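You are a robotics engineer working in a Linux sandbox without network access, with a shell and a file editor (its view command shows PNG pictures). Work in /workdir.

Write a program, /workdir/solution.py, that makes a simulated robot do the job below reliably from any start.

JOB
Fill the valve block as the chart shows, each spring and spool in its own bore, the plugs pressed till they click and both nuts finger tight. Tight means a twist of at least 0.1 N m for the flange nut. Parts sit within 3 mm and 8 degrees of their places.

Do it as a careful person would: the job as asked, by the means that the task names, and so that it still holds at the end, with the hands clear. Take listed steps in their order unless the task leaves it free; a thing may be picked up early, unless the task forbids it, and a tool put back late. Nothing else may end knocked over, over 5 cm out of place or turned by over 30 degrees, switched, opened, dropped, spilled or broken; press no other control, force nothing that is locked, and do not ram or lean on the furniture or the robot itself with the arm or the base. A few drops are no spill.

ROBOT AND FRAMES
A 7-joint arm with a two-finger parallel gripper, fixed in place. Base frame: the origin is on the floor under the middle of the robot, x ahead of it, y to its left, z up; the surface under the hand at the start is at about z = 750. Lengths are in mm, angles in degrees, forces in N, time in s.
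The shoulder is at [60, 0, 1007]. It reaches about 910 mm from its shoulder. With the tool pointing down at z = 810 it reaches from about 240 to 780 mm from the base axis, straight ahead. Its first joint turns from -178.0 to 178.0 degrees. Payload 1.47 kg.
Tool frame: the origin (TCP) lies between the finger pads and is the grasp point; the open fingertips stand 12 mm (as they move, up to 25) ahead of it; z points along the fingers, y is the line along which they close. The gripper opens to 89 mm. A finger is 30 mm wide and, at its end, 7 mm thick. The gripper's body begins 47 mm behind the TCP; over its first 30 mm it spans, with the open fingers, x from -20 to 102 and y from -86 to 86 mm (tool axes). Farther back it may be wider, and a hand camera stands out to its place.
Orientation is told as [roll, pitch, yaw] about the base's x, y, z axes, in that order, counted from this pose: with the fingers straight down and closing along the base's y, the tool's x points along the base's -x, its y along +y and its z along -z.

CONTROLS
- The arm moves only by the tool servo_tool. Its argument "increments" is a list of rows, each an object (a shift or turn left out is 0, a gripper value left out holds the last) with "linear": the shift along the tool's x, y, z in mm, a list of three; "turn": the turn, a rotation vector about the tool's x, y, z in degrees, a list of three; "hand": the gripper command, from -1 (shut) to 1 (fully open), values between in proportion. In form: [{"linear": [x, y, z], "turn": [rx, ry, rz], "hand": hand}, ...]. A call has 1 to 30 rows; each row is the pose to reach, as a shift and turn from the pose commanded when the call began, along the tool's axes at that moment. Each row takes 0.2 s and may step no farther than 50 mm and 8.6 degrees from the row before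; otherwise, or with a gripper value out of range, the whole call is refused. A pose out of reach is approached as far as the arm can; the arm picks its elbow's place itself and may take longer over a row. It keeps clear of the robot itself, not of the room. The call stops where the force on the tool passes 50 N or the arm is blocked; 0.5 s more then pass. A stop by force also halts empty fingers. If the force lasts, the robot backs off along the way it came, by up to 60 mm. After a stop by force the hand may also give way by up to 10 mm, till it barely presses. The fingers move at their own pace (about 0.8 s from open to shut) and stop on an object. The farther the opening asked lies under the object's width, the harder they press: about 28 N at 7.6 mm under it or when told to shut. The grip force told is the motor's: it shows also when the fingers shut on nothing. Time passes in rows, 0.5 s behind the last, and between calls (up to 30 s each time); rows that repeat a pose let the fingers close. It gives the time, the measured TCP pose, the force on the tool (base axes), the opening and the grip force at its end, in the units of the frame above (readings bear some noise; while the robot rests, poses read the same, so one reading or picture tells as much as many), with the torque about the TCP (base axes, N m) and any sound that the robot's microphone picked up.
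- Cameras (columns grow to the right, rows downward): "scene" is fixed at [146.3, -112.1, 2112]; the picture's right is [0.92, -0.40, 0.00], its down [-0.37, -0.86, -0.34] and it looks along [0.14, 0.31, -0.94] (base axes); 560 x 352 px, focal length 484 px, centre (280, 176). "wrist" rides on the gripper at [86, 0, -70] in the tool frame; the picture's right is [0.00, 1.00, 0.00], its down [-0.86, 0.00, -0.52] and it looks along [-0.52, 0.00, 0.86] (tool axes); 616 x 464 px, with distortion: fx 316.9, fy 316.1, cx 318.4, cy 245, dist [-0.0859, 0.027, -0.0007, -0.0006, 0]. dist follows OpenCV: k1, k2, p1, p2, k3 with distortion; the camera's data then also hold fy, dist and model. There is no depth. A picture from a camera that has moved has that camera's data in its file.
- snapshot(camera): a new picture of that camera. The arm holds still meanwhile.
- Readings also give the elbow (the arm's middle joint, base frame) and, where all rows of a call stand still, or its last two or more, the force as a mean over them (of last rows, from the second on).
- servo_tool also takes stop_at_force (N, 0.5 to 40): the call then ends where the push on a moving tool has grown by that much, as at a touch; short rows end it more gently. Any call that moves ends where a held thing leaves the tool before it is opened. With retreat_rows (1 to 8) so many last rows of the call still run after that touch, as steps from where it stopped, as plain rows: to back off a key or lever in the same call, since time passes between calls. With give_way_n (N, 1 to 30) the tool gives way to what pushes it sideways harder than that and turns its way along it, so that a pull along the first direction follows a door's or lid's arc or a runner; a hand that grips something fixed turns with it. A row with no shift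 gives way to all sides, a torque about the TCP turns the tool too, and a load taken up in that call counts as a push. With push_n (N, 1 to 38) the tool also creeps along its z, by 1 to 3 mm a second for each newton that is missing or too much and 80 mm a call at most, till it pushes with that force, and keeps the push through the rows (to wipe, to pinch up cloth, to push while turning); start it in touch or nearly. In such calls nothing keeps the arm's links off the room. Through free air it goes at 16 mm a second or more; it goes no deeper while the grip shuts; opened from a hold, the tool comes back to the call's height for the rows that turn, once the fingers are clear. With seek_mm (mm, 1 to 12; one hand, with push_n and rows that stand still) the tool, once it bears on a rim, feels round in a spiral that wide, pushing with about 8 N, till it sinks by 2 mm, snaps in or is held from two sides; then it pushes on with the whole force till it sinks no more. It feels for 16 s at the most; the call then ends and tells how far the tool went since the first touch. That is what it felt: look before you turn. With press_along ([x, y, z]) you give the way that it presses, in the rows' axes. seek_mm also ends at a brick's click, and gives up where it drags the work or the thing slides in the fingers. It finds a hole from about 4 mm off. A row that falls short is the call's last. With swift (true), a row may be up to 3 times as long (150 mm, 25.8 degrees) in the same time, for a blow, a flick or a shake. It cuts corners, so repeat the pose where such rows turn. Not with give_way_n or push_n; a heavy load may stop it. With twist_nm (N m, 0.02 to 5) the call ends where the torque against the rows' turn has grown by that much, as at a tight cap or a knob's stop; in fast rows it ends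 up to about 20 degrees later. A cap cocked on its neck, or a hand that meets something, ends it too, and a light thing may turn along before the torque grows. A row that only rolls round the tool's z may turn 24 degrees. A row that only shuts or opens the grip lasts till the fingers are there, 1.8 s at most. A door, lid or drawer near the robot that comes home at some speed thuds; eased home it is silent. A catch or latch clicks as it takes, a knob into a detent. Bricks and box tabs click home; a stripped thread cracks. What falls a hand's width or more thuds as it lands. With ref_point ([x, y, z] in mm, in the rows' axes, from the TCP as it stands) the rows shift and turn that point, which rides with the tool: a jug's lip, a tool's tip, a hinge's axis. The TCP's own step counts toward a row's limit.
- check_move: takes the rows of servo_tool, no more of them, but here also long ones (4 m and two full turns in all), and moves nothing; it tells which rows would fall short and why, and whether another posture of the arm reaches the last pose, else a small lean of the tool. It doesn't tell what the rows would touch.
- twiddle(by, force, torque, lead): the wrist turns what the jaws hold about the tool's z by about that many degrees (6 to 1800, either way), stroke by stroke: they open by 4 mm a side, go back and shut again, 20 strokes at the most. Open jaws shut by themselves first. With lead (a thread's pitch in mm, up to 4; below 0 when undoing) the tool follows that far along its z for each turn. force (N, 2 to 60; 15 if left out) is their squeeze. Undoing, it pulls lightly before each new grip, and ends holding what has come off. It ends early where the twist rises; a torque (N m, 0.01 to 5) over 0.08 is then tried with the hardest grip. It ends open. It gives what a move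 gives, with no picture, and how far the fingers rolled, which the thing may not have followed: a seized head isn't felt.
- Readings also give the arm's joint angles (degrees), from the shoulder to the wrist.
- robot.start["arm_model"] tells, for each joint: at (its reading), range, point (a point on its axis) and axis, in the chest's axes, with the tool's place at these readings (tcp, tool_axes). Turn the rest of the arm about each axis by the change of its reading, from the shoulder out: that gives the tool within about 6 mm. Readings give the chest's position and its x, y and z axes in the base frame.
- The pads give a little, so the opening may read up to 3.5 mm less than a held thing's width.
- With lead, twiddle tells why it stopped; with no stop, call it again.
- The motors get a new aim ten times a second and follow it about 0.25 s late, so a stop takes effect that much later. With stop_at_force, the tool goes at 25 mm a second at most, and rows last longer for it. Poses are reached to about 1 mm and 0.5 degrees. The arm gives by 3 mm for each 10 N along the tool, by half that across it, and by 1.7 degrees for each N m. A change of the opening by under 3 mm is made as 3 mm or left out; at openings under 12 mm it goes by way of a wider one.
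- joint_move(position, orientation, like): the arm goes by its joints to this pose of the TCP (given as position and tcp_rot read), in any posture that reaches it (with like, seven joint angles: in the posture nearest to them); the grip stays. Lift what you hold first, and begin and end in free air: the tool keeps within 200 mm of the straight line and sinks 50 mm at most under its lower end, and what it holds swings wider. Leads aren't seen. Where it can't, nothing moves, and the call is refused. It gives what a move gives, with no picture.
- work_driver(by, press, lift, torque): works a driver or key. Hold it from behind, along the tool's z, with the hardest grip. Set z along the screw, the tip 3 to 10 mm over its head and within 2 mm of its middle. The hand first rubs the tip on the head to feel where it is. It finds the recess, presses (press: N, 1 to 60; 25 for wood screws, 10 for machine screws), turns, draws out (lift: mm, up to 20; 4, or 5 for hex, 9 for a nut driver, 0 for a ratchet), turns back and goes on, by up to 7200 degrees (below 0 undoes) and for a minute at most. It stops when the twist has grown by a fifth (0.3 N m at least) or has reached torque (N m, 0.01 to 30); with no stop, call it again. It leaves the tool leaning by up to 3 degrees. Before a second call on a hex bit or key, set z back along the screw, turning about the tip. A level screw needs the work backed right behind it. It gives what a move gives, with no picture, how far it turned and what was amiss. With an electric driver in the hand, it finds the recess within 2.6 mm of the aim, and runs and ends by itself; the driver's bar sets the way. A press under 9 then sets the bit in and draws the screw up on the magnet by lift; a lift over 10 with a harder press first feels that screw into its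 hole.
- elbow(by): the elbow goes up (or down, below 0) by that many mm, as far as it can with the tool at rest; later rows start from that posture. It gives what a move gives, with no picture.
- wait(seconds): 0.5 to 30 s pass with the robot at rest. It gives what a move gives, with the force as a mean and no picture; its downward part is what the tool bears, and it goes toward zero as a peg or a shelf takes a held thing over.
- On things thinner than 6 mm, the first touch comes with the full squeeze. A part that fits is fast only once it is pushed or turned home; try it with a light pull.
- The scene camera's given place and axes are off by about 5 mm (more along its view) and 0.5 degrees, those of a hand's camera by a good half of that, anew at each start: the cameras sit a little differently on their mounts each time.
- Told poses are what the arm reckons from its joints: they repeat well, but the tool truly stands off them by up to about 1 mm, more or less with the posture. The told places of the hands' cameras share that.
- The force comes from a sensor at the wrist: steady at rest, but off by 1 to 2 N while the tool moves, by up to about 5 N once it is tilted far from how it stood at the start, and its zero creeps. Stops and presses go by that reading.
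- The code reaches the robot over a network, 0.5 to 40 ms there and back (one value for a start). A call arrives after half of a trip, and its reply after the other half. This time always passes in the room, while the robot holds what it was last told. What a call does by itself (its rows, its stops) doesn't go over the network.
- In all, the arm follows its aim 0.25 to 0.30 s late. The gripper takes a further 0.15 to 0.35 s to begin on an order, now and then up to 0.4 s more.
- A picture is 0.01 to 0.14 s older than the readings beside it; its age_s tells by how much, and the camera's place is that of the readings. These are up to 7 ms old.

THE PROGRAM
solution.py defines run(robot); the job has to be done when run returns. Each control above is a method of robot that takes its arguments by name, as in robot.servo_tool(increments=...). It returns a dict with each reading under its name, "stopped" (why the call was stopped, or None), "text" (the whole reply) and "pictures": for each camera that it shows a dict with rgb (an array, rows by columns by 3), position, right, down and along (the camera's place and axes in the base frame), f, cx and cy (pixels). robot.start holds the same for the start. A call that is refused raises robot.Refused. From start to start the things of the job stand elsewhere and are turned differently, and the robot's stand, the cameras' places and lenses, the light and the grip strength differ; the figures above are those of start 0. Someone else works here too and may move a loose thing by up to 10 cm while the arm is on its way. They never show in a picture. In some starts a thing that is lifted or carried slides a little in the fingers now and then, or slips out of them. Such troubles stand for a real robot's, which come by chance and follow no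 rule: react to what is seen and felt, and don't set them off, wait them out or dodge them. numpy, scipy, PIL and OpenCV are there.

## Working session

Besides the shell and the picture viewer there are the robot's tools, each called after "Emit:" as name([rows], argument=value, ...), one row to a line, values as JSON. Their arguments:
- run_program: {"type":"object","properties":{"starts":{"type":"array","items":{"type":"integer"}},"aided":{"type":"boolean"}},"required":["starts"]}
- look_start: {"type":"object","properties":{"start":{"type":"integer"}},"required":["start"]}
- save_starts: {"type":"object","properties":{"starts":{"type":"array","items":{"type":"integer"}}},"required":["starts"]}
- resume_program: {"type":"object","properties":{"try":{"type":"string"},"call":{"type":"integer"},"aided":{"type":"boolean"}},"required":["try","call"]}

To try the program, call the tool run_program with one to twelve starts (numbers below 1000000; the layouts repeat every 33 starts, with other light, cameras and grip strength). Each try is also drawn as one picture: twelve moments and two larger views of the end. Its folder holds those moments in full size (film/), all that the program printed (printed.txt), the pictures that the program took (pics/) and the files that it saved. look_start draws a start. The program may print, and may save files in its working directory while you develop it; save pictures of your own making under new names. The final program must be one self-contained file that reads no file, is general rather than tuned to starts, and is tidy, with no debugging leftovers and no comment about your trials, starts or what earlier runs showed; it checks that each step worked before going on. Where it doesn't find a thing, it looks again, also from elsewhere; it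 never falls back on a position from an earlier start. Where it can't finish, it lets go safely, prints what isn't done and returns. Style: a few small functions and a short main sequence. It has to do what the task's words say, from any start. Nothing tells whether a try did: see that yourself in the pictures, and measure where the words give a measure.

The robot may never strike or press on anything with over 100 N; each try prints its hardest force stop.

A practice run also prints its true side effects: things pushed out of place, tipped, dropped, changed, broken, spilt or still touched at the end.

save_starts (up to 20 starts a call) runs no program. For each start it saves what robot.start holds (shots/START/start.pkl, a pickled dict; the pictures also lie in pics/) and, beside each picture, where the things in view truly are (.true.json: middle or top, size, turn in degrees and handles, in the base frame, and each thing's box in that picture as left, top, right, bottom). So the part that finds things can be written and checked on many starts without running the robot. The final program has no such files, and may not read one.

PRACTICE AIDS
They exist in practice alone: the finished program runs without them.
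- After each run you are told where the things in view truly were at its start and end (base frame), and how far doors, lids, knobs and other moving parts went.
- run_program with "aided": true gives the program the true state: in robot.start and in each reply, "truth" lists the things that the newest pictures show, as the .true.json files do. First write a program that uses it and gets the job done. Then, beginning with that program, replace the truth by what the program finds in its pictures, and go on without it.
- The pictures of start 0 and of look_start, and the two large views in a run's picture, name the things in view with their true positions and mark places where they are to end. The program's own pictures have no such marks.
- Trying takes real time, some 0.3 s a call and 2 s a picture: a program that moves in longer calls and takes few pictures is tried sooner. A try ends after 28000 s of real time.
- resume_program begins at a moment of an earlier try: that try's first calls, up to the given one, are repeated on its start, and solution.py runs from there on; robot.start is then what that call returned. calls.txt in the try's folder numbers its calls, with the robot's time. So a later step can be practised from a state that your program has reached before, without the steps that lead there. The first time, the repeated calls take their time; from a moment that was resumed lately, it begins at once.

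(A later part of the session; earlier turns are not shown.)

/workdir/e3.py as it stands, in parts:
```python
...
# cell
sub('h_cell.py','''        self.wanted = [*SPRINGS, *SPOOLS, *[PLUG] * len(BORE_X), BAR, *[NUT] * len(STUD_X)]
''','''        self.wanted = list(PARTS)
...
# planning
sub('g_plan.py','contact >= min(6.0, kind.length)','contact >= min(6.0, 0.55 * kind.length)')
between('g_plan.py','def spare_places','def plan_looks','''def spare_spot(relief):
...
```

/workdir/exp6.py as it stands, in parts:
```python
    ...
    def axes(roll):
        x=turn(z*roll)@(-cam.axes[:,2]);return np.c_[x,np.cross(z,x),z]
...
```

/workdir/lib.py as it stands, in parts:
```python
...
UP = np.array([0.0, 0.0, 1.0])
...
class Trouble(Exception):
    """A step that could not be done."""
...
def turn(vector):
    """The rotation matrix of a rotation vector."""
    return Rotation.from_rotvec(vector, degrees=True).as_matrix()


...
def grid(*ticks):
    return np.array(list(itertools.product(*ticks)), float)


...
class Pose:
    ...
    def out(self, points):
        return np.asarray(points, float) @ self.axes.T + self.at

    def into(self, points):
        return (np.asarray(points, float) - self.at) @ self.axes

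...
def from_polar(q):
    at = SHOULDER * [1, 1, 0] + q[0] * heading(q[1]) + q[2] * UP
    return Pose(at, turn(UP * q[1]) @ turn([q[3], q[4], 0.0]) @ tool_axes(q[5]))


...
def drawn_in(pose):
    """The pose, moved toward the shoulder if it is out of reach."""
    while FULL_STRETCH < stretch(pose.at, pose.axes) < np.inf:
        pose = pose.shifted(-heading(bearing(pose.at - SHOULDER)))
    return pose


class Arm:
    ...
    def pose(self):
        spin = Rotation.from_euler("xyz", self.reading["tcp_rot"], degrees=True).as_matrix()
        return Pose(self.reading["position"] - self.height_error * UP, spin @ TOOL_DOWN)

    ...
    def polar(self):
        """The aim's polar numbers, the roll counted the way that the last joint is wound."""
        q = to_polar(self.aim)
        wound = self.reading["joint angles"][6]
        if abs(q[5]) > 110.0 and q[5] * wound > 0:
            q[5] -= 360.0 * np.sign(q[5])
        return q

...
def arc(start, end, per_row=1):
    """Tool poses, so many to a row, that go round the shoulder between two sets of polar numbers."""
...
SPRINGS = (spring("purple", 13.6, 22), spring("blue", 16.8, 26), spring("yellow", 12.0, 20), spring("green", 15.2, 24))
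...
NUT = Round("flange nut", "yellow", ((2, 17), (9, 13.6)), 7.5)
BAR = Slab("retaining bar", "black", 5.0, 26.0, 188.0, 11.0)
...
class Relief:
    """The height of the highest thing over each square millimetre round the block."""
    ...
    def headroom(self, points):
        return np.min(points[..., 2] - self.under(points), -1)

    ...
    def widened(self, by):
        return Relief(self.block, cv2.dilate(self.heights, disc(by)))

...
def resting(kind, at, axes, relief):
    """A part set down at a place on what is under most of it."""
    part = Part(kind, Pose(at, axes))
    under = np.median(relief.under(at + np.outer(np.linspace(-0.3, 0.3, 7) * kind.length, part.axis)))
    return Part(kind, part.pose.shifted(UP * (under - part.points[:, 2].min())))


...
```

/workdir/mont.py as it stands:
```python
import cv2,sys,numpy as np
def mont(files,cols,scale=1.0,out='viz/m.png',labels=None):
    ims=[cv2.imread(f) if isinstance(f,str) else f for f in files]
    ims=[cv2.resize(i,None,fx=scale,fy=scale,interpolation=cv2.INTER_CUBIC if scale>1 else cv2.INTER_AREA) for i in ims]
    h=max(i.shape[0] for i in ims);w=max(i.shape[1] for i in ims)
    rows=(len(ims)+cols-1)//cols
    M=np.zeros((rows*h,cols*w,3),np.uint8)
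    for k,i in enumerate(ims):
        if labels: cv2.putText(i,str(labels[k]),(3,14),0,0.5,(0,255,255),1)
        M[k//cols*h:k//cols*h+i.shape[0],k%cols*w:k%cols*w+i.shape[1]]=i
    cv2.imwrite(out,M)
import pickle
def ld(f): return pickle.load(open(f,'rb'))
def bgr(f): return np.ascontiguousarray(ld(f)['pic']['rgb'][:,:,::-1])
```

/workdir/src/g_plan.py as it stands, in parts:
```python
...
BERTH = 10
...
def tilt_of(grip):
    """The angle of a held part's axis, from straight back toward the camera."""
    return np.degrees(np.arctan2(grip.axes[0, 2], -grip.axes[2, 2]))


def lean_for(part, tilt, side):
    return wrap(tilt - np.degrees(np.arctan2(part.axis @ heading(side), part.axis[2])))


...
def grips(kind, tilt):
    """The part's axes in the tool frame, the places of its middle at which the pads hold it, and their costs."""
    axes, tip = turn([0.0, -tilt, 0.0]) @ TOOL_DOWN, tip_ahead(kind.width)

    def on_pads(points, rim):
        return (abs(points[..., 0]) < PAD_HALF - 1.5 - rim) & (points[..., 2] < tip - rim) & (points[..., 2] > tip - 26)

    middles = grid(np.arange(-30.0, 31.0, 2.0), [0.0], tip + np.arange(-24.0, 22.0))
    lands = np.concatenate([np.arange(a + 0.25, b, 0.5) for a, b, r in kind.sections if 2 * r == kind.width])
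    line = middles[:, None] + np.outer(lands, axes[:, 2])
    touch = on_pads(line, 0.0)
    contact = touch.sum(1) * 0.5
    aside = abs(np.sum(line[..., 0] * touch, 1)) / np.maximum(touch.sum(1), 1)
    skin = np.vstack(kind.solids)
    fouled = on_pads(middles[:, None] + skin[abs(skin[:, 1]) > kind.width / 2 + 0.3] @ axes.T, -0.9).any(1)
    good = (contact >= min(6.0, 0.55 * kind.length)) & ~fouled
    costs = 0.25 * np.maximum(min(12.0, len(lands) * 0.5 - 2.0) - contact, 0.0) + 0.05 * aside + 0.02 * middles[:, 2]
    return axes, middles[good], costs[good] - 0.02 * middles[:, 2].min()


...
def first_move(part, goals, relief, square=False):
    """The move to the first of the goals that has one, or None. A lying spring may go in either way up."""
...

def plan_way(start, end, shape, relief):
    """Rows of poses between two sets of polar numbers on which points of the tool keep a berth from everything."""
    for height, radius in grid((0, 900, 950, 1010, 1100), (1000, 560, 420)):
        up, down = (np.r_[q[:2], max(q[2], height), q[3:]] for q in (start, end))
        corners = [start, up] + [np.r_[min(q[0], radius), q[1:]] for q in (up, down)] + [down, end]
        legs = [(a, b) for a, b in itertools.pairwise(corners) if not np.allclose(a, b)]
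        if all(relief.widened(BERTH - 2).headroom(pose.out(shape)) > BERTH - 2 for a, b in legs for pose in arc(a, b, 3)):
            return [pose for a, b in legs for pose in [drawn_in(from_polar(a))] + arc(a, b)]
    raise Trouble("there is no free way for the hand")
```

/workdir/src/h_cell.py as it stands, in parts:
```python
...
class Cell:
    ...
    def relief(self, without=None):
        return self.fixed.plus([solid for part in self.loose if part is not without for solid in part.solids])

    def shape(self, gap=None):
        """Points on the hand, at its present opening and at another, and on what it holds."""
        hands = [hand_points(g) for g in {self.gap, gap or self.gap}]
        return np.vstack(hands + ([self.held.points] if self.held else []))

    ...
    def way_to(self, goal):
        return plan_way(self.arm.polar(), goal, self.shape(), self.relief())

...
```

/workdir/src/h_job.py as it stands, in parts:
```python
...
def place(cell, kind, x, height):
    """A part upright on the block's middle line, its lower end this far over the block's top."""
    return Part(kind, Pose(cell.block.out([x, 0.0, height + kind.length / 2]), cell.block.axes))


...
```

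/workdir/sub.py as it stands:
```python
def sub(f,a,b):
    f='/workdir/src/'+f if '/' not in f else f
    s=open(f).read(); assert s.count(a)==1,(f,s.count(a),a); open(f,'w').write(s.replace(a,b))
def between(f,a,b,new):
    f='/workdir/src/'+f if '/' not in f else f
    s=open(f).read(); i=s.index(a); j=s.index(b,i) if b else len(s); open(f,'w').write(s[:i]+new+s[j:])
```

```bash
cd /workdir && cat src/h_handle.py src/h_job.py; cat devrun.py chaos.py; cat lg.sh ev.sh
```

```text
# ---------------------------------------------------------------- taking and setting down

def close_views(cell, part):
    gap = part.kind.width + PLAY
    return [cell.look_from(pose, gap) for pose in plan_looks(part, cell.relief(), gap)]


def look_closely(cell, part):
    """Puts what two close pictures show in the place of a loose part; gives it, or None if it isn't there."""
    views, seen = close_views(cell, part), None
    cell.loose.remove(part)
    if views and part.kind is BAR:
        seen = refine(part, views, cell.fixed)
        seen = replace(seen, pose=seen.pose.shifted(-UP * np.clip(cell.fixed.headroom(seen.points), -1.0, 1.0)))
    elif views:
        astray = lacking(cell.wanted, [other for other in cell.loose if other.score > SURE])
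        rivals = {part.kind} | {kind for kind in astray if kind.colour == part.kind.colour and kind is not BAR}
        fits = [fit_part(kind, part.pose.at, views, cell.fixed, pitches)
                for kind in rivals for pitches in (UPRIGHT, TOPPLED, LEANING)]
        seen = max(fits, key=lambda fit: fit.score + 0.08 * (fit.kind is part.kind))
        seen = settled(refine(seen, views, cell.fixed, (0.3,)), views, cell.fixed)
    if seen and seen.kind is part.kind and seen.score > (SURE - 0.05 if seen.axis[2] > 0.99 else LIKELY):
        cell.loose.insert(0, seen)
        return seen
    return None


def locate(cell, kind):
    """A loose part of this kind, freshly seen. The bench is searched anew if none is where it was."""
    mistaken = []
    for searches in range(4):
        if searches:
            cell.survey(mistaken)
        for part in [part for part in cell.loose if part.kind is kind]:
            if seen := look_closely(cell, part):
                return seen
            if searches:
                mistaken.append(part)
    raise Trouble(f"the {kind.name} was not found")


def take(cell, part, move):
    """Picks a loose part up as planned, after a last look from just above it."""
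    arm, kind, shape = cell.arm, move.part.kind, move.part
    view = cell.look_over(hand_at(shape, move.grip, move.pick_side), 45.0, kind.width + PLAY)
    if cell.fixed.hides(part.points, view.camera.at).mean() < 0.3:
        seen = nudged(part, [view], cell.fixed)
        if seen.score < 0.6 * LIKELY:
            raise Trouble(f"the {kind.name} is no longer where it was")
        shape = shape.shifted(seen.pose.at - part.pose.at)
    if cell.lower(hand_at(shape, move.grip, move.pick_side), 4.0) > 2.0:
        raise Trouble(f"the fingers met something on their way to the {kind.name}")
    arm.grip(0.0)
    if not min(kind.width, part.kind.width) - 3.0 < arm.gap < kind.width + 2.2:
        cell.gap = max(cell.gap, min(round(arm.gap) + PLAY, OPEN))
        raise Trouble(f"the fingers missed the {kind.name}")
    cell.loose.remove(part)
    cell.held, cell.move = Part(kind, Pose(arm.pose.into(shape.pose.at) * [1, 0, 1], move.grip.axes)), move
    cell.rise()


def let_go(cell):
    """Opens the fingers a little and lifts them clear."""
    cell.arm.grip(cell.gap)
    cell.held = None
    cell.rise(40.0)


def set_down(cell, goal, side):
    pose = hand_at(goal, cell.held.pose, side)
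    cell.hover(pose)
    cell.lower(pose.shifted(-1.0 * UP))
    cell.loose.append(goal)
    let_go(cell)


def free_hand(cell):
    """Empties the hand: what it holds goes back to where it was taken, or else straight down."""
    with contextlib.suppress(Trouble):
        if cell.held:
            set_down(cell, cell.move.part, cell.move.pick_side)
    if cell.held:
        cell.lower(cell.arm.aim.shifted(-UP * cell.relief().headroom(cell.arm.aim.out(cell.shape()))))
    let_go(cell)


def move_aside(cell, part):
    """Takes a part to a free spot of the bench, upright if that can be done; or else a neighbour that is in the way."""
    distances = {other: np.linalg.norm(other.pose.at - part.pose.at) for other in cell.loose}
    for other in sorted((other for other in distances if distances[other] < 60.0), key=distances.get):
        other = part if other is part else look_closely(cell, other)
        if other and (move := plan_aside(other, cell.relief(without=other))):
            take(cell, other, move)
            return set_down(cell, move.goal, move.place_side)
    raise Trouble(f"there is no way to take hold of the {part.kind.name}")


def bring(cell, goals):
    """Fetches a part and holds it over the first of the goals that it can be taken to; gives the tool's pose there."""
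    kind = goals[0].kind
    for _ in range(4):
        part = locate(cell, kind)
        move = first_move(part, goals, cell.relief(without=part), square=kind is NUT)
        if move:
            take(cell, part, move)
            pose = hand_at(move.goal, cell.held.pose, move.place_side)
            cell.hover(pose)
            return pose
        move_aside(cell, part)
    raise Trouble(f"there is no way to bring the {kind.name} to its place")


# ---------------------------------------------------------------- fitting the parts, and checking them

BORE_DEPTH, SPOOL_DEPTH, PLUG_DEPTH = 70.0, 10.0, 8.0
PITCH, FINGER_TIGHT = 1.25, 0.2
LEAST_LIGHT = {"yellow": 0.4, "white": 0.4, "red": 0.18, "black": 0.085}


def place(cell, kind, x, height):
    """A part upright on the block's middle line, its lower end this far over the block's top."""
    return Part(kind, Pose(cell.block.out([x, 0.0, height + kind.length / 2]), cell.block.axes))


def seat(cell, kind, x):
    """A part where it belongs in the finished block."""
    heights = {PLUG: -PLUG_DEPTH, BAR: PILLAR_HEIGHT, NUT: PILLAR_HEIGHT + BAR.length}
    return place(cell, kind, x, heights.get(kind, -BORE_DEPTH if kind in SPRINGS else -SPOOL_DEPTH - kind.length))


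def drop_in(cell, kind, x):
    """Leads a spring or spool into its bore as far as the fingers can follow, and lets it go."""
    heights = (12.0 - kind.length, -24.0) if kind in SPOOLS else (9.0 - kind.length, -8.0, -4.0, 0.0, 2.0, 4.0)
    pose = bring(cell, [place(cell, kind, x, height) for height in heights])
    room = cell.relief().widened(1).headroom(pose.out(hand_points(cell.gap)))
    if cell.lower(pose.shifted(UP * (1.5 - room))) > 2.5:
        cell.arm.press(5, seek_mm=2.5)
    let_go(cell)


def feel_bore(cell, x, height):
    """How far what is in a bore stands over a height, once it has been eased in if it was caught at the mouth."""
    for _ in range(2):
        if (over := cell.feel(x, height)) < 3.0:
            return over
        cell.arm.press(6, seek_mm=3)
    return cell.feel(x, height)


def bore_colour(cell, view, x, radii):
    """The hue, purity and brightness of a ring inside a bore, against the block's face."""
    mouth, rgb = cell.block.out([x, 0.0, 0.0]), view.rgb.astype(np.float32)
    inside = view.sample(rgb, mouth - SPOOL_DEPTH * UP + np.linspace(*radii, 8)[:, None, None] * RING)
    face = view.sample(rgb, mouth + 13.0 * RING[None])
    hue, purity, light = colorsys.rgb_to_hsv(*(inside.mean((0, 1)) / np.median(face, (0, 1))))
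    return 360.0 * hue, purity, light


def check_bore(cell, kind, x):
    """Whether nothing stands out of the bore, and the part shows in it: a spool by its top, a spring by its sheen."""
    if feel_bore(cell, x, 0.0) > 3.0:
        return False
    axes = tool_axes(cell.back)
    view = cell.look_over(Pose(cell.block.out([x, 0.0, 50.0]) - axes[:, 0] * CAMERA_AT[0], axes))
    if kind in SPOOLS:
        return bore_colour(cell, view, x, (0.5, 3.0))[2] > LEAST_LIGHT[kind.colour]
    hue, purity, _ = bore_colour(cell, view, x, (kind.width / 2 - 2.6, kind.width / 2 - 0.6))
    return purity > 0.22 and abs(wrap(hue - HUES[kind.colour][0])) < 40.0


def set_plug(cell, kind, x):
    cell.arm.clicks = 0
    if cell.lower(bring(cell, [seat(cell, kind, x)])) > 2.5:
        cell.arm.press(10, seek_mm=3)
    let_go(cell)


def press_plug(cell, kind, x):
    """Presses the plug till it clicks, if there is one in the bore."""
    for force in (34, 38, 38):
        if not -2.5 < feel_bore(cell, x, kind.length - PLUG_DEPTH) < 3.0:
            return False
        cell.arm.press(force)
        if cell.arm.clicks:
            return True
    raise Trouble("the plug does not click home")


def lay_bar(cell, kind, x):
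    """Lowers the bar over both studs, trying a little to each side while it meets their tops."""
    pose = bring(cell, [place(cell, kind, x, STUD_HEIGHT - 4.0)])
    for shift in np.vstack([0.0 * UP, 1.5 * RING[::4], 3.0 * RING[2::3]]):
        if cell.lower(pose.shifted(shift)) < 2.0:
            cell.lower(pose.shifted(shift + UP * (PILLAR_HEIGHT - STUD_HEIGHT + 3.0)), 6.0)
            return let_go(cell)
        cell.plumb(pose.shifted(shift + 8.0 * UP), 2.0)
        cell.check_hold()
    raise Trouble("the bar does not go over the studs")


def seen_height(cell, kind, x):
    """How far over its seat two close pictures show a part; endless if they don't show it there."""
    part = seat(cell, kind, x)
    views = close_views(cell, part)
    seen = refine(best_shift(part, views, cell.fixed, np.outer(np.arange(10.0), UP)), views, cell.fixed)
    off = seen.pose.at - part.pose.at
    return off[2] if seen.score > (SURE if kind is BAR else LIKELY) and np.linalg.norm(off[:2]) < 3.5 else np.inf


def check_bar(cell, kind, x):
    return seen_height(cell, kind, x) < 2.5


def twiddle(cell, by):
    """Turns the nut between the fingers; tells whether it became tight."""
    reading = cell.arm.note(cell.arm.call("twiddle", by=by, lead=PITCH * np.sign(by), torque=FINGER_TIGHT))
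    return "torque asked for" in (reading["stopped"] or "")


def start_nut(cell, kind, x):
    """Sets a nut on its stud and gives it its first turns."""
    if not 1.5 < cell.lower(bring(cell, [place(cell, kind, x, STUD_HEIGHT)]).shifted(-4.0 * UP)) < 8.0:
        raise Trouble("the nut did not meet its stud")
    twiddle(cell, 1080)
    let_go(cell)


def tighten_nut(cell, kind, x):
    """Runs the nut down till it is tight on the bar, if there is one on the stud."""
    tight, foot = False, PILLAR_HEIGHT + BAR.length
    for _ in range(4):
        height = seen_height(cell, kind, x)
        if height == np.inf or (tight and height < 2.5):
            return height < 2.5
        pose = Pose(cell.block.out([x, 0.0, foot + height + 4.0 + tip_ahead(kind.width)]), tool_axes(cell.back))
        cell.hover(pose, 15.0)
        cell.lower(pose)
        if tight:
            twiddle(cell, -360)
        for _ in range(int(height / PITCH / 2) + 2):
            if tight := twiddle(cell, 720):
                break
        let_go(cell)
    raise Trouble("the nut does not run down tight")


# ---------------------------------------------------------------- the job

def steps():
    """Each step's wording, the part's kind and its place along the block, how it is put in and how finished."""
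    bores = list(enumerate(zip(BORE_X, SPRINGS, SPOOLS), 1))
    return ([(f"{kind.name} in bore {n}", kind, x, drop_in, check_bore) for n, (x, *kinds) in bores for kind in kinds]
            + [(f"plug in bore {n}", PLUG, x, set_plug, press_plug) for n, (x, *_) in bores]
            + [("bar on the studs", BAR, 0.0, lay_bar, check_bar)]
            + [(f"nut {n}", NUT, x, start_nut, tighten_nut) for n, x in enumerate(STUD_X, 1)])


@contextlib.contextmanager
def mishaps(cell):
    """Tells of a trouble that is worth another try, and frees the hand after it."""
    try:
        yield
    except Trouble as trouble:
        print(f"Mishap: {trouble}.")
        free_hand(cell)


def hemmed_in(cell, nut):
    """Whether the hand could no longer get at a nut once the block is built up."""
    relief = cell.relief(without=nut).plus([s for _, kind, x, _, _ in steps() for s in seat(cell, kind, x).solids])
    return not first_move(nut, spare_places(NUT, relief, 0), relief.widened(2))


def set_out_nuts(cell):
    for _ in range(4):
        nut = next((part for part in cell.loose if part.kind is NUT and hemmed_in(cell, part)), None)
        if not nut:
            return
        with mishaps(cell):
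            if seen := look_closely(cell, nut):
                move_aside(cell, seen)
            else:
                cell.survey()


def install(cell, wording, kind, x, put_in, finish):
    """Puts a part in, over again till it is found in its seat."""
    for _ in range(5):
        with mishaps(cell):
            put_in(cell, kind, x)
        if finish(cell, kind, x):
            cell.wanted.remove(kind)
            cell.fixed = cell.fixed.plus(seat(cell, kind, x).solids)
            return
    raise Trouble(f"the {kind.name} could not be fitted")


def run(robot):
    todo, cell = steps(), None
    try:
        cell = Cell(Arm(robot))
        cell.survey()
        cell.calibrate()
        set_out_nuts(cell)
        while todo:
            install(cell, *todo[0])
            todo.pop(0)
        print("The valve block is filled, its plugs have clicked and both nuts are tight.")
    except Trouble as trouble:
        print(f"Stopped: {trouble}. Not done: " + ", ".join(step[0] for step in todo) + ".")
    if cell:
        with contextlib.suppress(Trouble):
            free_hand(cell)
            cell.go_home()


# ================= dev tracing
import pickle,time,functools,traceback
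LOG=open('log.txt','w')
np.set_printoptions(precision=2,suppress=True,linewidth=200)
D={'n':0,'depth':0,'truth':[],'cell':None,'calls':0,'t':0}
def log(*a): print(' '*D['depth']+' '.join(map(str,a)),file=LOG,flush=True)
def save(v,name,**kw):
    d={k:x for k,x in v.__dict__.items() if k not in('edges','colours','clear')}
    pickle.dump(d|{'camera':v.camera.__dict__,'tool':v.tool.__dict__}|kw,open(name+'.pkl','wb'))
SKIP=('time','position','tcp_rot','wrist_force','wrist_torque','finger_gap','grasp_force','joint angles','stopped','text','truth','pictures','elbow','chest position','chest axes',"joints allow a turn about the tool's z of",'stops so far','mean force')
def bf(p): return D['cell'].block.into(p).round(1) if D['cell'] else np.round(p,1)
def terr(p):
    c=[t for t in D['truth'] if t['name']==p.kind.name]
    if not c: return ''
    t=min(c,key=lambda t:np.linalg.norm(t['centre']-p.pose.at))
    return f" err{(p.pose.at-np.r_[t['centre'][:2],np.mean(t['foot_top_z'])]).round(1)}t{t['tilt']}"
def fmt(x):
    if isinstance(x,Part): return f"<{x.kind.name} {bf(x.pose.at)} ax{x.axis[2]:.2f} s{x.score:.2f}{terr(x)}>"
    if isinstance(x,Move):
        t=tilt_of(x.grip);b=bearing(D['cell'].block.axes[:,0])
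        return f"<move c{x.cost:.1f} lean {lean_for(x.part,t,x.pick_side):.0f}/{lean_for(x.goal,t,x.place_side):.0f} side {wrap(x.pick_side-b):.0f}/{wrap(x.place_side-b):.0f} grip {x.grip.at[0]:.0f},{x.grip.at[2]-24.7:.0f} goal {bf(x.goal.pose.at)}>"
    if isinstance(x,Pose): return f"P{bf(x.at)}"
    if isinstance(x,(Round,Slab)): return x.name
    if isinstance(x,(list,tuple)): return '['+' '.join(fmt(y) for y in x)+']'
    if isinstance(x,(Cell,View,Relief,Arm)): return ''
    if isinstance(x,float): return f'{x:.2f}'
    return str(x)
def trace(f,args=True):
    @functools.wraps(f)
    def g(*a,**k):
        if a and isinstance(a[0],Cell) and hasattr(a[0],'block'): D['cell']=a[0]
        if args: log(f"{f.__name__}({' '.join(fmt(x) for x in a)[:150]}) call {D['calls']} t{D['t']:.0f}")
        D['depth']+=1
        try: r=f(*a,**k)
        except Trouble as e: log('TROUBLE',e);raise
        finally: D['depth']-=1
        if r is not None or not args: log(f"{f.__name__} ->",fmt(r))
        return r
    return g
class Spy:
    def __init__(s,r): s.r=r;s.start=r.start;s.Refused=r.Refused
    def __getattr__(s,name):
        def call(**k):
            r=getattr(s.r,name)(**k);D['calls']+=1;D['t']=r.get('time',D['t'])
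            if r.get('truth') and name=='snapshot': D['truth']=r['truth']
            extra={a:b for a,b in r.items() if a not in SKIP and not a.startswith('stopped')}
            if name=='check_move':
                if 'every row' not in r['text']: log('check_move',r['text'][:200])
            elif name not in('snapshot','wait') and (r['stopped'] or extra or 'out of reach' in r['text'] or name!='servo_tool' or 'push_n' in k):
                log('.',name,{a:b for a,b in k.items() if a not in('increments','press_along','position','orientation','like')},bf(np.array(r['position'])),r['wrist_force'],r['wrist_torque'],'gap',r['finger_gap'],(r['stopped'] or '')[:110],extra or '',r['joint angles'] if 'reach' in r['text'] or name in('elbow','joint_move') else '')
                pass
            return r
        return call
_look=Arm.look
def look(arm):
    v=_look(arm);c=D['cell'];D['n']+=1
    h=c.held if c else None
    save(v,'v%03d'%D['n'],truth=D['truth'],held=h and (h.kind.name,h.pose.__dict__),block=c and c.block.__dict__)
    s=''
    if h:
        ts=[t for t in D['truth'] if t['name']==h.kind.name]
        if ts:
            q=min((arm.pose.into(np.r_[t['centre'][:2],np.mean(t['foot_top_z'])]) for t in ts),key=np.linalg.norm)
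            s=f"held off {(q-h.pose.at).round(1)} tilt {[t['tilt'] for t in ts]} gap {arm.gap}"
    log('look',D['n'],s,'j',np.round(arm.reading['joint angles']).astype(int)[[2,4,5,6]])
    return v
Arm.look=look
def inblock(cell,x):
    if D['truth']:
        log('in block:',[(t['name'][:9],bf(np.array(t['centre']))[:2].tolist(),t['foot_top_z'][0],t['tilt']) for t in D['truth'] if t['name'] in NAMES and t['centre'][2]>765 and abs(bf(np.array(t['centre']))[1])<22 and abs(bf(np.array(t['centre']))[0]-x)<15])
_bc=bore_colour
def bore_colour(cell,view,x,radii):
    r=_bc(cell,view,x,radii);inblock(cell,x);log('colour',[round(float(q),3) for q in r]);return r
_sh=seen_height
def seen_height(cell,kind,x):
    r=_sh(cell,kind,x);inblock(cell,x);return r
_mb=Cell.calibrate
def mb(c):
    o=c.block;_mb(c);log('measure',o.into(c.block.at),rotvec(o.axes.T@c.block.axes)[2].round(2),c.arm.height_error,c.arm.mount_error)
Cell.calibrate=mb
NAMES={k.name for k in SPRINGS+SPOOLS+(PLUG,NUT,BAR)}
for n in TRACE_ARGS.split():
    if n in globals(): globals()[n]=trace(globals()[n])
for n in TRACE_RES.split():
    if n in globals(): globals()[n]=trace(globals()[n],False)
Cell.lower=trace(Cell.lower,False)
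_survey=Cell.survey
def survey(c,*a):
    D['cell']=c;log('survey',c.arm.mount_error,c.block.at);D['depth']+=1
    try: _survey(c,*a)
    finally: D['depth']-=1
    for p in c.loose: log('  ',fmt(p))
    pickle.dump((c.block.__dict__,c.fixed.heights.astype(np.float16)),open('map.pkl','wb'))
Cell.survey=survey
_run=run
def run(robot):
    t0=time.time()
    try: _run(Spy(robot))
    except Exception: log(traceback.format_exc());print('CRASH')
    finally: log('end',D['t'],time.time()-t0)
# dev only: let go of held parts at random moments of a carry
CH={'rng':None,'n':Counter()}
_follow=Arm.follow
def follow(arm,poses,gap=None,**o):
    c=D['cell']
    if CH['rng'] is None: CH['rng']=np.random.default_rng(int(abs(arm.reading['position'][0])*10)+CHSEED)
    rng=CH['rng']
    if c and c.held and not o and gap is None and 4<len(poses)<=30 and arm.gap>4 and CH.get('on') and CH['n'][CH['step']]<1 and rng.random()<(1.0 if c.held.kind is BAR else CHP):
        CH['n'][CH['step']]+=1
        k=int(rng.integers(len(poses)-1));rows=arm.rows(poses);h=2*(arm.gap+9)/OPEN-1
        rows=rows[:k]+[dict(r,hand=h) for r in rows[k:]]
        log('CHAOS',c.held.kind.name,k,len(poses),bf(poses[min(k+1,len(poses)-1)].at))
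        arm.note(arm.call('servo_tool',increments=rows));arm.note(arm.call('servo_tool',increments=[{'hand':h}]*2+[{'hand':-1}]*4))
        return True
    return _follow(arm,poses,gap,**o)
Arm.follow=follow
_travel=Cell.travel
def travel(c,goal,gap=None):
    CH['on']=True
    try: return _travel(c,goal,gap)
    finally: CH['on']=False
Cell.travel=travel
_install=install
def install(cell,wording,*a):
    CH['step']=wording;return _install(cell,wording,*a)
install.__name__='install'
CH['step']='none'
CHP,CHSEED=0.45,1
#!/bin/bash
# compact log: lg.sh run_dir from_pattern nlines width
grep -vE "^ *look [0-9]+  j|^ *\[\]$|elbow|^   +<|^ +\['stopped" $1/log.txt | sed -E 's/stopped in row [0-9]+: the force on the tool changed by as much.*/TOUCH/; s/stopped in row [0-9]+: it sank and bears again[^{]*/SANK/; s/stop_at_force/f/; s/servo_tool //; s/ +/ /g; s/look_closely/lc/; s/first_move -> //; s/ j \[.*//' | grep -A${3:-1000} -m1 -E "${2:-.}" | cut -c1-${4:-170}
#!/bin/bash
# events after the n-th last CHAOS matching $2
./lg.sh $1 "$2" 2000 260 | grep -E "CHAOS|lc ->|take\(|TROUBLE|survey|lower -> [0-9]*[2-9]\.|find_on" | sed -E 's/take\( <[^>]*> /take /; s/survey.*/survey/; s/\) call.*//; s/^ +//; s/<(\w+) \w+ /<\1 /' | uniq | head -${3:-12} | cut -c1-130
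```

```bash
cd /workdir && ls runs | tr '\n' ' ' | cut -c1-1500; echo; for d in runs/*/; do if [ -f $d/log.txt ] && ! grep -q CHAOS $d/log.txt; then n=$(grep -c "TROUBLE.*slipped" $d/log.txt); if [ $n -gt 0 ]; then echo $d $(grep -h "slipped" $d/printed.txt | sed -E 's/Mishap: the //; s/ slipped.*//' | tr '\n' ','); fi; fi; done
```

```text
002_start1 004_start0 005_start0 006_start12 006_start23 006_start3 007_start0 008_start16 008_start21 008_start27 008_start29 009_start0 009_start1 009_start10 009_start11 009_start2 009_start3 009_start4 009_start5 009_start6 009_start7 009_start8 009_start9 010_start12 010_start13 010_start14 010_start15 010_start16 010_start17 010_start18 010_start19 010_start20 010_start21 010_start22 011_start23 011_start24 011_start25 011_start26 011_start27 011_start28 011_start29 011_start30 011_start31 011_start32 012_start0 013_start0 013_start27 014_start0 014_start7 015_start0 015_start7 016_start0 016_start1 016_start12 016_start16 016_start18 016_start2 016_start27 016_start3 016_start4 016_start5 016_start6 016_start9 017_start9 018_start12 018_start14 018_start16 018_start21 018_start22 018_start23 018_start26 018_start3 018_start31 018_start4 018_start6 018_start9 019_start10 019_start11 019_start13 019_start15 019_start17 019_start8 020_start18 020_start19 020_start20 020_start24 020_start25 020_start28 

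runs/018_start16/ flange nut,
runs/018_start21/ gold spool,black spool,flange nut,
runs/018_start22/ silver spool,yellow spring,
runs/018_start26/ flange nut,blue spring,
runs/018_start6/ gold spool,
```

```bash
cd /workdir && for s in 16 21 22 26 6; do echo == $s; ./lg.sh runs/018_start$s . 3000 220 | grep -E -B4 -A14 "TROUBLE.*slipped" | grep -E "take\(|slipped|lc ->|<move" | sed -E 's/take\( <[^>]*> /take /; s/\) call.*//; s/^ +//' | cut -c1-150; done
```

```text
== 16
<move c0.4 lean 0/0 side 90/90 grip 0,-2 goal [80. 0. 30.5]>
take <move c0.4 lean 0/0 side 90/90 grip 0,-2 goal [80. 0. 30.5]>
TROUBLE the flange nut slipped out of the fingers
lc -> <flange nut [ 33. -114.3 -78.5] ax1.00 s0.82 err[-0.6 0.4 0. ]t0>
<move c0.5 lean 0/0 side 45/90 grip 0,-2 goal [80. 0. 30.5]>
take <move c0.5 lean 0/0 side 45/90 grip 0,-2 goal [80. 0. 30.5]>
== 21
<move c1.9 lean 0/0 side 120/-180 grip 8,12 goal [-54. -0. -9.5]>
take <move c1.9 lean 0/0 side 120/-180 grip 8,12 goal [-54. -0. -9.5]>
TROUBLE the gold spool slipped out of the fingers
lc -> <gold spool [ -53.9 -105.8 -76.8] ax0.00 s0.78 err[ 0.3 -0.9 -0.3]t90>
<move c8.0 lean 45/-45 side 1/60 grip -2,6 goal [ 230. -169.8 -62.5]>
take <move c8.0 lean 45/-45 side 1/60 grip -2,6 goal [ 230. -169.8 -62.5]>
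<move c1.9 lean 0/0 side 60/0 grip 8,11 goal [54. 0. -8.5]>
take <move c1.9 lean 0/0 side 60/0 grip 8,11 goal [54. 0. -8.5]>
TROUBLE the black spool slipped out of the fingers
lc -> <bore plug [ 348.5 -195.5 -74. ] ax1.00 s0.87 err[ 0.2 -0.1 0. ]t0>
<move c0.8 lean 0/0 side 45/-180 grip 4,-0 goal [-54. -0. 2.]>
take <move c0.8 lean 0/0 side 45/-180 grip 4,-0 goal [-54. -0. 2.]>
<move c0.4 lean 0/0 side 60/105 grip 0,-2 goal [-80. 0. 30.5]>
take <move c0.4 lean 0/0 side 60/105 grip 0,-2 goal [-80. 0. 30.5]>
TROUBLE the flange nut slipped out of the fingers
lc -> <flange nut [ 71.6 -79. -78.5] ax1.00 s0.82 err[0. 0.2 0. ]t0>
<move c0.8 lean 0/0 side -60/105 grip 0,-2 goal [-80. 0. 30.5]>
take <move c0.8 lean 0/0 side -60/105 grip 0,-2 goal [-80. 0. 30.5]>
== 22
<move c1.3 lean 0/0 side 45/90 grip 0,10 goal [-18. 0. -7.5]>
take <move c1.3 lean 0/0 side 45/90 grip 0,10 goal [-18. 0. -7.5]>
TROUBLE the silver spool slipped out of the fingers
lc -> <yellow spring [-143.3 -20.4 -74. ] ax1.00 s0.69 err[-0. 0. 0.]t0>
<move c1.9 lean 0/0 side 45/90 grip 0,3 goal [18. -0. -1.]>
take <move c1.9 lean 0/0 side 45/90 grip 0,3 goal [18. -0. -1.]>
TROUBLE the yellow spring slipped out of the fingers
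lc -> <yellow spring [ 18.9 -92.9 -78. ] ax0.00 s0.66 err[ 0.1 -0. -0.5]t90>
== 26
TROUBLE the flange nut slipped out of the fingers
TROUBLE the flange nut slipped out of the fingers
<move c0.5 lean 0/0 side 45/45 grip 0,-2 goal [ 59.9 -100. -78.5]>
lc -> <purple spring [-393. -109.7 -73. ] ax1.00 s0.86 err[0.5 1.2 0. ]t0>
<move c2.4 lean 0/0 side 135/-180 grip 8,4 goal [-54. 0. -2.]>
take <move c2.4 lean 0/0 side 135/-180 grip 8,4 goal [-54. 0. -2.]>
<move c1.9 lean 0/0 side 150/90 grip 0,6 goal [-18. -0. -4.]>
take <move c1.9 lean 0/0 side 150/90 grip 0,6 goal [-18. -0. -4.]>
TROUBLE the blue spring slipped out of the fingers
TROUBLE the blue spring slipped out of the fingers
lc -> <blue spring [-365.6 -68.1 -75.6] ax-0.00 s0.73 err[ 0.2 0.3 -0.1]t90>
<move c5.3 lean 52/-38 side 158/150 grip -6,2 goal [-18. -0. 13.]>
take <move c5.3 lean 52/-38 side 158/150 grip -6,2 goal [-18. -0. 13.]>
== 6
<move c1.8 lean 0/0 side 120/-180 grip 8,12 goal [-54. -0. -9.5]>
take <move c1.8 lean 0/0 side 120/-180 grip 8,12 goal [-54. -0. -9.5]>
TROUBLE the gold spool slipped out of the fingers
lc -> <gold spool [ 24.2 -83.4 -62.5] ax1.00 s0.80 err[-0.4 0.3 0. ]t0>
<move c1.8 lean 0/0 side 120/-180 grip 8,12 goal [-54. -0. -9.5]>
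take <move c1.8 lean 0/0 side 120/-180 grip 8,12 goal [-54. -0. -9.5]>
```

```bash
cd /workdir && cp -r src src_020 && cat sub.py && cat t8.py && sed -n 1,60p dev.py && grep -h "take( <retaining" runs/01[6-9]*/log.txt runs/020*/log.txt | sed -E 's/take\( <[^>]*> //; s/goal.*//' | sort | uniq -c | sort -rn | head -20
```

```text
def sub(f,a,b):
    f='/workdir/src/'+f if '/' not in f else f
    s=open(f).read(); assert s.count(a)==1,(f,s.count(a),a); open(f,'w').write(s.replace(a,b))
def between(f,a,b,new):
    f='/workdir/src/'+f if '/' not in f else f
    s=open(f).read(); i=s.index(a); j=s.index(b,i) if b else len(s); open(f,'w').write(s[:i]+new+s[j:])
from dev import *
import time,sys
from multiprocessing import Pool
cv2.setNumThreads(1)
W=[*SPRINGS,*SPOOLS,*[PLUG]*4,NUT,NUT]
def job(i):
    vs,b,T=survey(spath(i));t0=time.time();vs=vs[4:]+vs[:1]
    R=station_relief(b);R=R.plus(chart_solids(vs,b))
    R=R.plus(clutter_solids(vs,R));bar=find_bar(vs,R);F=[bar]+find_parts(W,vs,R,[bar],lambda f:False)
    o=[]
    for f in F:
        t=min([t for t in T if t['name']==f.kind.name],key=lambda t:np.linalg.norm(f.pose.at-t['centre']))
        d=f.pose.at-t['centre'];tilt=np.degrees(np.arccos(f.axis[2].clip(-1,1)))
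        if np.linalg.norm(d[:2])>3 or abs(d[2])>4 or abs(tilt-t['tilt'])>5 or f.score<0.55 or tilt>5: o.append(f"{f.kind.name} s{f.score:.2f} d{d.round(1)} tilt{tilt:.0f}/{t['tilt']} yaw{bearing(b.axes.T@f.axis):.0f}")

    return f"{i} n{len(F)} {time.time()-t0:.0f}s "+'; '.join(o)
if __name__=='__main__':
    for r in Pool(2).map(job,[int(a) for a in sys.argv[1:]] or range(33),1): print(r)
import pickle,numpy as np,cv2,glob
from lib import *
from mont import mont
np.set_printoptions(precision=3,suppress=True,linewidth=200)
def mkview(d):
    v=View.__new__(View);v.__dict__.update(d);v.camera=Pose(**d['camera']);v.tool=Pose(**d['tool']);return v
def survey(path):
    s=pickle.load(open(path,'rb'));return [mkview(d) for d in s['views']],Pose(**s['block']),s['truth']
def B(im): return np.ascontiguousarray(im[:,:,::-1])
def lv(p): return mkview(pickle.load(open(p,'rb')))
def tri(vs,uvs):
    A=np.zeros((3,3));b=np.zeros(3)
    for c,u in zip(vs,uvs):
        v=c.rays(u)[0];M=np.eye(3)-np.outer(v,v);A+=M;b+=M@c.camera.at
    return np.linalg.solve(A,b)
def spath(i): return glob.glob(f'/workdir/runs/0[01][019]_start{i}/survey.pkl')[-1]
def draw(v,parts,at=None,size=80,k=3,gamma=0.7,R=None):
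    u=v.pixels(parts[0].pose.at if at is None else at).round()
    im=cv2.resize(B(cv2.getRectSubPix((255*(v.rgb/255)**gamma).astype(np.uint8),(size+1,size+1),tuple(map(float,u)))),None,fx=k,fy=k,interpolation=cv2.INTER_CUBIC)
    for p in parts:
        pts=p.outline(v.camera.at)[0]
        for q in (v.pixels(pts)-u+size/2+0.5)*k-0.5: cv2.circle(im,tuple(map(int,q.round())),0,(0,255,0),1)
    return im
KINDS={k.name:k for k in SPRINGS+SPOOLS+(PLUG,NUT,BAR)}
import lib
class _B: name='retaining bar'
lib.Bar=_B
def found(i):
    b,F,H=pickle.load(open(f'/workdir/viz/found{i}.pkl','rb'))
    return b,[Part(KINDS[f.kind.name],f.pose,f.score) for f in F],H
      6  <move c0.5 lean 0/0 side -0/0 grip 0,-10 
      3  <move c0.6 lean 0/0 side 0/0 grip 0,-10 
      3  <move c0.5 lean 0/0 side 0/-180 grip 0,-10 
      1  <move c1.2 lean 0/0 side 0/0 grip 0,-10 
      1  <move c0.7 lean 0/0 side 7/0 grip 0,-1 
      1  <move c0.5 lean 0/0 side 0/0 grip 0,-10 
      1  <move c0.5 lean 0/0 side -180/-180 grip 0,-10 
      1  <move c0.5 lean 0/0 side -1/0 grip 0,-10 
      1  <move c0.5 lean 0/0 side -0/-180 grip 0,-10 
      1  <move c0.4 lean 0/0 side 180/-180 grip 0,-10 
      1  <move c0.4 lean 0/0 side 0/0 grip 0,-10 
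      1  <move c0.4 lean 0/0 side -0/0 grip 0,-10 
```

```bash
cd /workdir && ./lg.sh runs/020_start18 "CHAOS yellow" 60 200 | grep -vE "^ *\. |lower" | head -30
```

```text
 CHAOS yellow spring 14 16 [17.9 -0.3 51. ]
 TROUBLE the yellow spring slipped out of the fingers
free_hand() call 233 t362
 feel_bore -> -0.20
 in block: []
 colour [188.754, 0.099, 0.08]
check_bore -> False
drop_in( yellow spring 18.00) call 245 t377
 survey [-2.49 -0.87 0.36 -0.47 0.04 0.05 3.03] [635.83 368.5 834. ]
 lc -> <yellow spring [ 71.6 -91.5 -78. ] ax0.00 s0.70 err[-0.1 0.1 -0.5]t90>
 None
 move_aside( <yellow spring [ 71.6 -91.5 -78. ] ax0.00 s0.70 err[-0.1 0.1 -0.5]t90>) call 288 t422
 None
 <move c0.4 lean 0/0 side 119/78 grip 0,-4 goal [ -39.9 -180. -78. ]>
 take( <yellow spring [ 71.6 -91.5 -78. ] ax0.00 s0.70 err[-0.1 0.1 -0.5]t90> <move c0.4 lean 0/0 side 119/78 grip 0,-4 goal [ -39.9 -180. -78. ]>) call 288 t422
 set_down( <yellow spring [ -39.9 -180. -78. ] ax0.00 s0.00 err[-141.6 16.3 -0.5]t90> 32.64) call 296 t452
 lc -> <yellow spring [ -40.4 -179.9 -78. ] ax-0.00 s0.76 err[-0.9 0.7 0. ]t90>
 None
 move_aside( <yellow spring [ -40.4 -179.9 -78. ] ax-0.00 s0.76 err[-0.9 0.7 0. ]t90>) call 310 t470
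 None
 <move c0.4 lean 0/0 side 79/78 grip 0,-4 goal [ -39.9 -180. -78. ]>
 take( <yellow spring [ -40.4 -179.9 -78. ] ax-0.00 s0.76 err[-0.9 0.7 0. ]t90> <move c0.4 lean 0/0 side 79/78 grip 0,-4 goal [ -39.9 -180. -78. ]>) call 310 t470
 set_down( <yellow spring [ -39.9 -180. -78. ] ax0.00 s0.00 err[-0.6 0.3 0. ]t90> 32.64) call 318 t500
 lc -> <yellow spring [ -40.5 -179.5 -78. ] ax0.00 s0.77 err[-0.6 0.1 -0. ]t90>
 None
 move_aside( <yellow spring [ -40.5 -179.5 -78. ] ax0.00 s0.77 err[-0.6 0.1 -0. ]t90>) call 332 t516
 None
 <move c0.4 lean 0/0 side 78/78 grip 0,-4 goal [ -39.9 -180. -78. ]>
 take( <yellow spring [ -40.5 -179.5 -78. ] ax0.00 s0.77 err[-0.6 0.1 -0. ]t90> <move c0.4 lean 0/0 side 78/78 grip 0,-4 goal [ -39.9 -180. -78. ]>) call 332 t516
 set_down( <yellow spring [ -39.9 -180. -78. ] ax0.00 s0.00 err[-0.6 -0.7 0. ]t90> 32.64) call 340 t546
```

```bash
cd /workdir && cat > e4.py <<'EOF'
from sub import *
# 1 low carry
between('g_plan.py','def plan_way(',None,'''def room_lacking(pose, shape, relief):
    """How much higher a tool pose has to be for points of the tool to keep their berth on a way."""
    return BERTH - 2 - relief.widened(BERTH - 2).headroom(pose.out(shape))


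def plan_way(start, end, shape, relief):
    """Rows of poses between two sets of polar numbers on which points of the tool keep a berth from everything."""
    for height, radius in grid((0, 900, 950, 1010, 1100), (1000, 560, 420)):
        up, down = (np.r_[q[:2], max(q[2], height), q[3:]] for q in (start, end))
        corners = [start, up] + [np.r_[min(q[0], radius), q[1:]] for q in (up, down)] + [down, end]
        legs = [(a, b) for a, b in itertools.pairwise(corners) if not np.allclose(a, b)]
        if all(room_lacking(pose, shape, relief) < 0 for a, b in legs for pose in arc(a, b, 3)):
            return [pose for a, b in legs for pose in [drawn_in(from_polar(a))] + arc(a, b)]
    raise Trouble("there is no free way for the hand")


def plan_carry(start, end, shape, relief):
    """A way that is slow and no higher than need be, so that a part that slips falls gently."""
    line = np.linspace(start, end, len(arc(start, end, 3)) + 1)
    line[1:-1, 2] = min(start[2], end[2])
    slopes = 14.0 * abs(np.subtract.outer(*[np.arange(len(line))] * 2))
    for _ in range(5):
        way = arc(start, line[0], 2) + [drawn_in(from_polar(q)) for q in line] + arc(line[-1], end, 2)
        if all(room_lacking(pose, shape, relief) < 0 for pose in way) and line[:, 2].max() < 1000.0:
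            return way
        lifts = [max(room_lacking(drawn_in(from_polar(q)), shape, relief) + 1.0, 0.0) for q in line]
        line[:, 2] = np.max(line[:, 2] + lifts - slopes, 1)
    return plan_way(start, end, shape, relief)
''')
sub('g_plan.py','''    line[1:-1, 2] = min(start[2], end[2])
    slopes = 14.0 * abs(np.subtract.outer(*[np.arange(len(line))] * 2))
    for _ in range(5):
        way = arc(start, line[0], 2) + [drawn_in(from_polar(q)) for q in line] + arc(line[-1], end, 2)
        if all(room_lacking(pose, shape, relief) < 0 for pose in way) and line[:, 2].max() < 1000.0:
            return way
        lifts = [max(room_lacking(drawn_in(from_polar(q)), shape, relief) + 1.0, 0.0) for q in line]
        line[:, 2] = np.max(line[:, 2] + lifts - slopes, 1)
''','''    line[1:-1, 2] = min(start[2], end[2])
    slopes = 14.0 * abs(np.subtract.outer(*[np.arange(len(line))] * 2))
    for _ in range(4):
        lifts = [max(room_lacking(drawn_in(from_polar(q)), shape, relief) + 1.0, 0.0) for q in line]
        line[:, 2] = np.max(line[:, 2] + lifts - slopes, 1)
        way = arc(start, line[0], 2) + [drawn_in(from_polar(q)) for q in line] + arc(line[-1], end, 2)
        if line[:, 2].max() < 1000.0 and all(room_lacking(pose, shape, relief) < 0 for pose in way):
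            return way
''')
sub('h_cell.py','''        return plan_way(self.arm.polar(), goal, self.shape(), self.relief())''',
'''        return (plan_carry if self.held else plan_way)(self.arm.polar(), goal, self.shape(), self.relief())''')
# 2 off-centre grips on the bar
sub('g_plan.py','''    return axes, middles[good], costs[good] - 0.02 * middles[:, 2].min()
''','''    shifts = np.arange(-72.0, 73.0, 24.0) if kind is BAR else np.zeros(1)
    return (axes, np.vstack([middles[good] + shift * axes[:, 0] for shift in shifts]),
            np.hstack([costs[good] - 0.02 * middles[:, 2].min() + 0.05 * abs(shift) for shift in shifts]))
''')
sub('h_handle.py','square=kind is NUT)','square=kind in (NUT, BAR))')
# 3
sub('h_job.py','(9.0 - kind.length, -8.0, -4.0, 0.0, 2.0, 4.0)','(9.0 - kind.length, -8.0, -4.0, 0.0, 2.0, 4.0, 6.0, 8.0)')
EOF
python e4.py && ./build.sh && cat > t28.py <<'EOF'
from dev import *
import time
bl,H=pickle.load(open('runs/020_start18/map.pkl','rb'));b=Pose(**bl);R=Relief(b,H.astype(np.float32))
k=SPRINGS[2]
class C: block=b
for at in ([71.6,-91.5],[-40,-180],[200,100]):
  for yaw in range(0,180,30):
    p=resting(k,b.out([*at,-84]),b.axes@turn(UP*yaw)@turn([0,90,0]),R)
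    t0=time.time();m=first_move(p,[place(C,k,18.,h) for h in (9.0 - k.length, -8.0, -4.0, 0.0, 2.0, 4.0, 6.0, 8.0)],R)
    print(at,yaw,m and (round(m.cost,1),b.into(m.goal.pose.at)[2]-10,round(lean_for(m.part,tilt_of(m.grip),m.pick_side))),round(time.time()-t0,1))
EOF
export OMP_NUM_THREADS=1 OPENBLAS_NUM_THREADS=1; python t28.py
```

```text
[71.6, -91.5] 0 (np.float64(6.6), np.float64(8.0), -37) 22.4
[71.6, -91.5] 30 (np.float64(6.5), np.float64(8.0), -38) 22.6
[71.6, -91.5] 60 (np.float64(6.6), np.float64(8.0), 38) 21.4
[71.6, -91.5] 90 (np.float64(6.6), np.float64(8.0), 38) 21.9
[71.6, -91.5] 120 (np.float64(6.5), np.float64(8.0), -38) 23.7
[71.6, -91.5] 150 (np.float64(6.4), np.float64(8.0), -38) 23.0
[-40, -180] 0 (np.float64(6.3), np.float64(8.0), -37) 21.5
[-40, -180] 30 (np.float64(6.2), np.float64(8.0), -37) 20.6
[-40, -180] 60 (np.float64(6.1), np.float64(8.0), -37) 19.8
[-40, -180] 90 (np.float64(6.6), np.float64(8.0), 38) 18.8
[-40, -180] 120 (np.float64(6.2), np.float64(8.0), -37) 21.1
[-40, -180] 150 (np.float64(6.4), np.float64(8.0), -38) 21.3
[200, 100] 0 None 20.7
[200, 100] 30 None 20.4
[200, 100] 60 None 19.3
[200, 100] 90 None 20.1
[200, 100] 120 None 20.6
[200, 100] 150 None 21.1
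```

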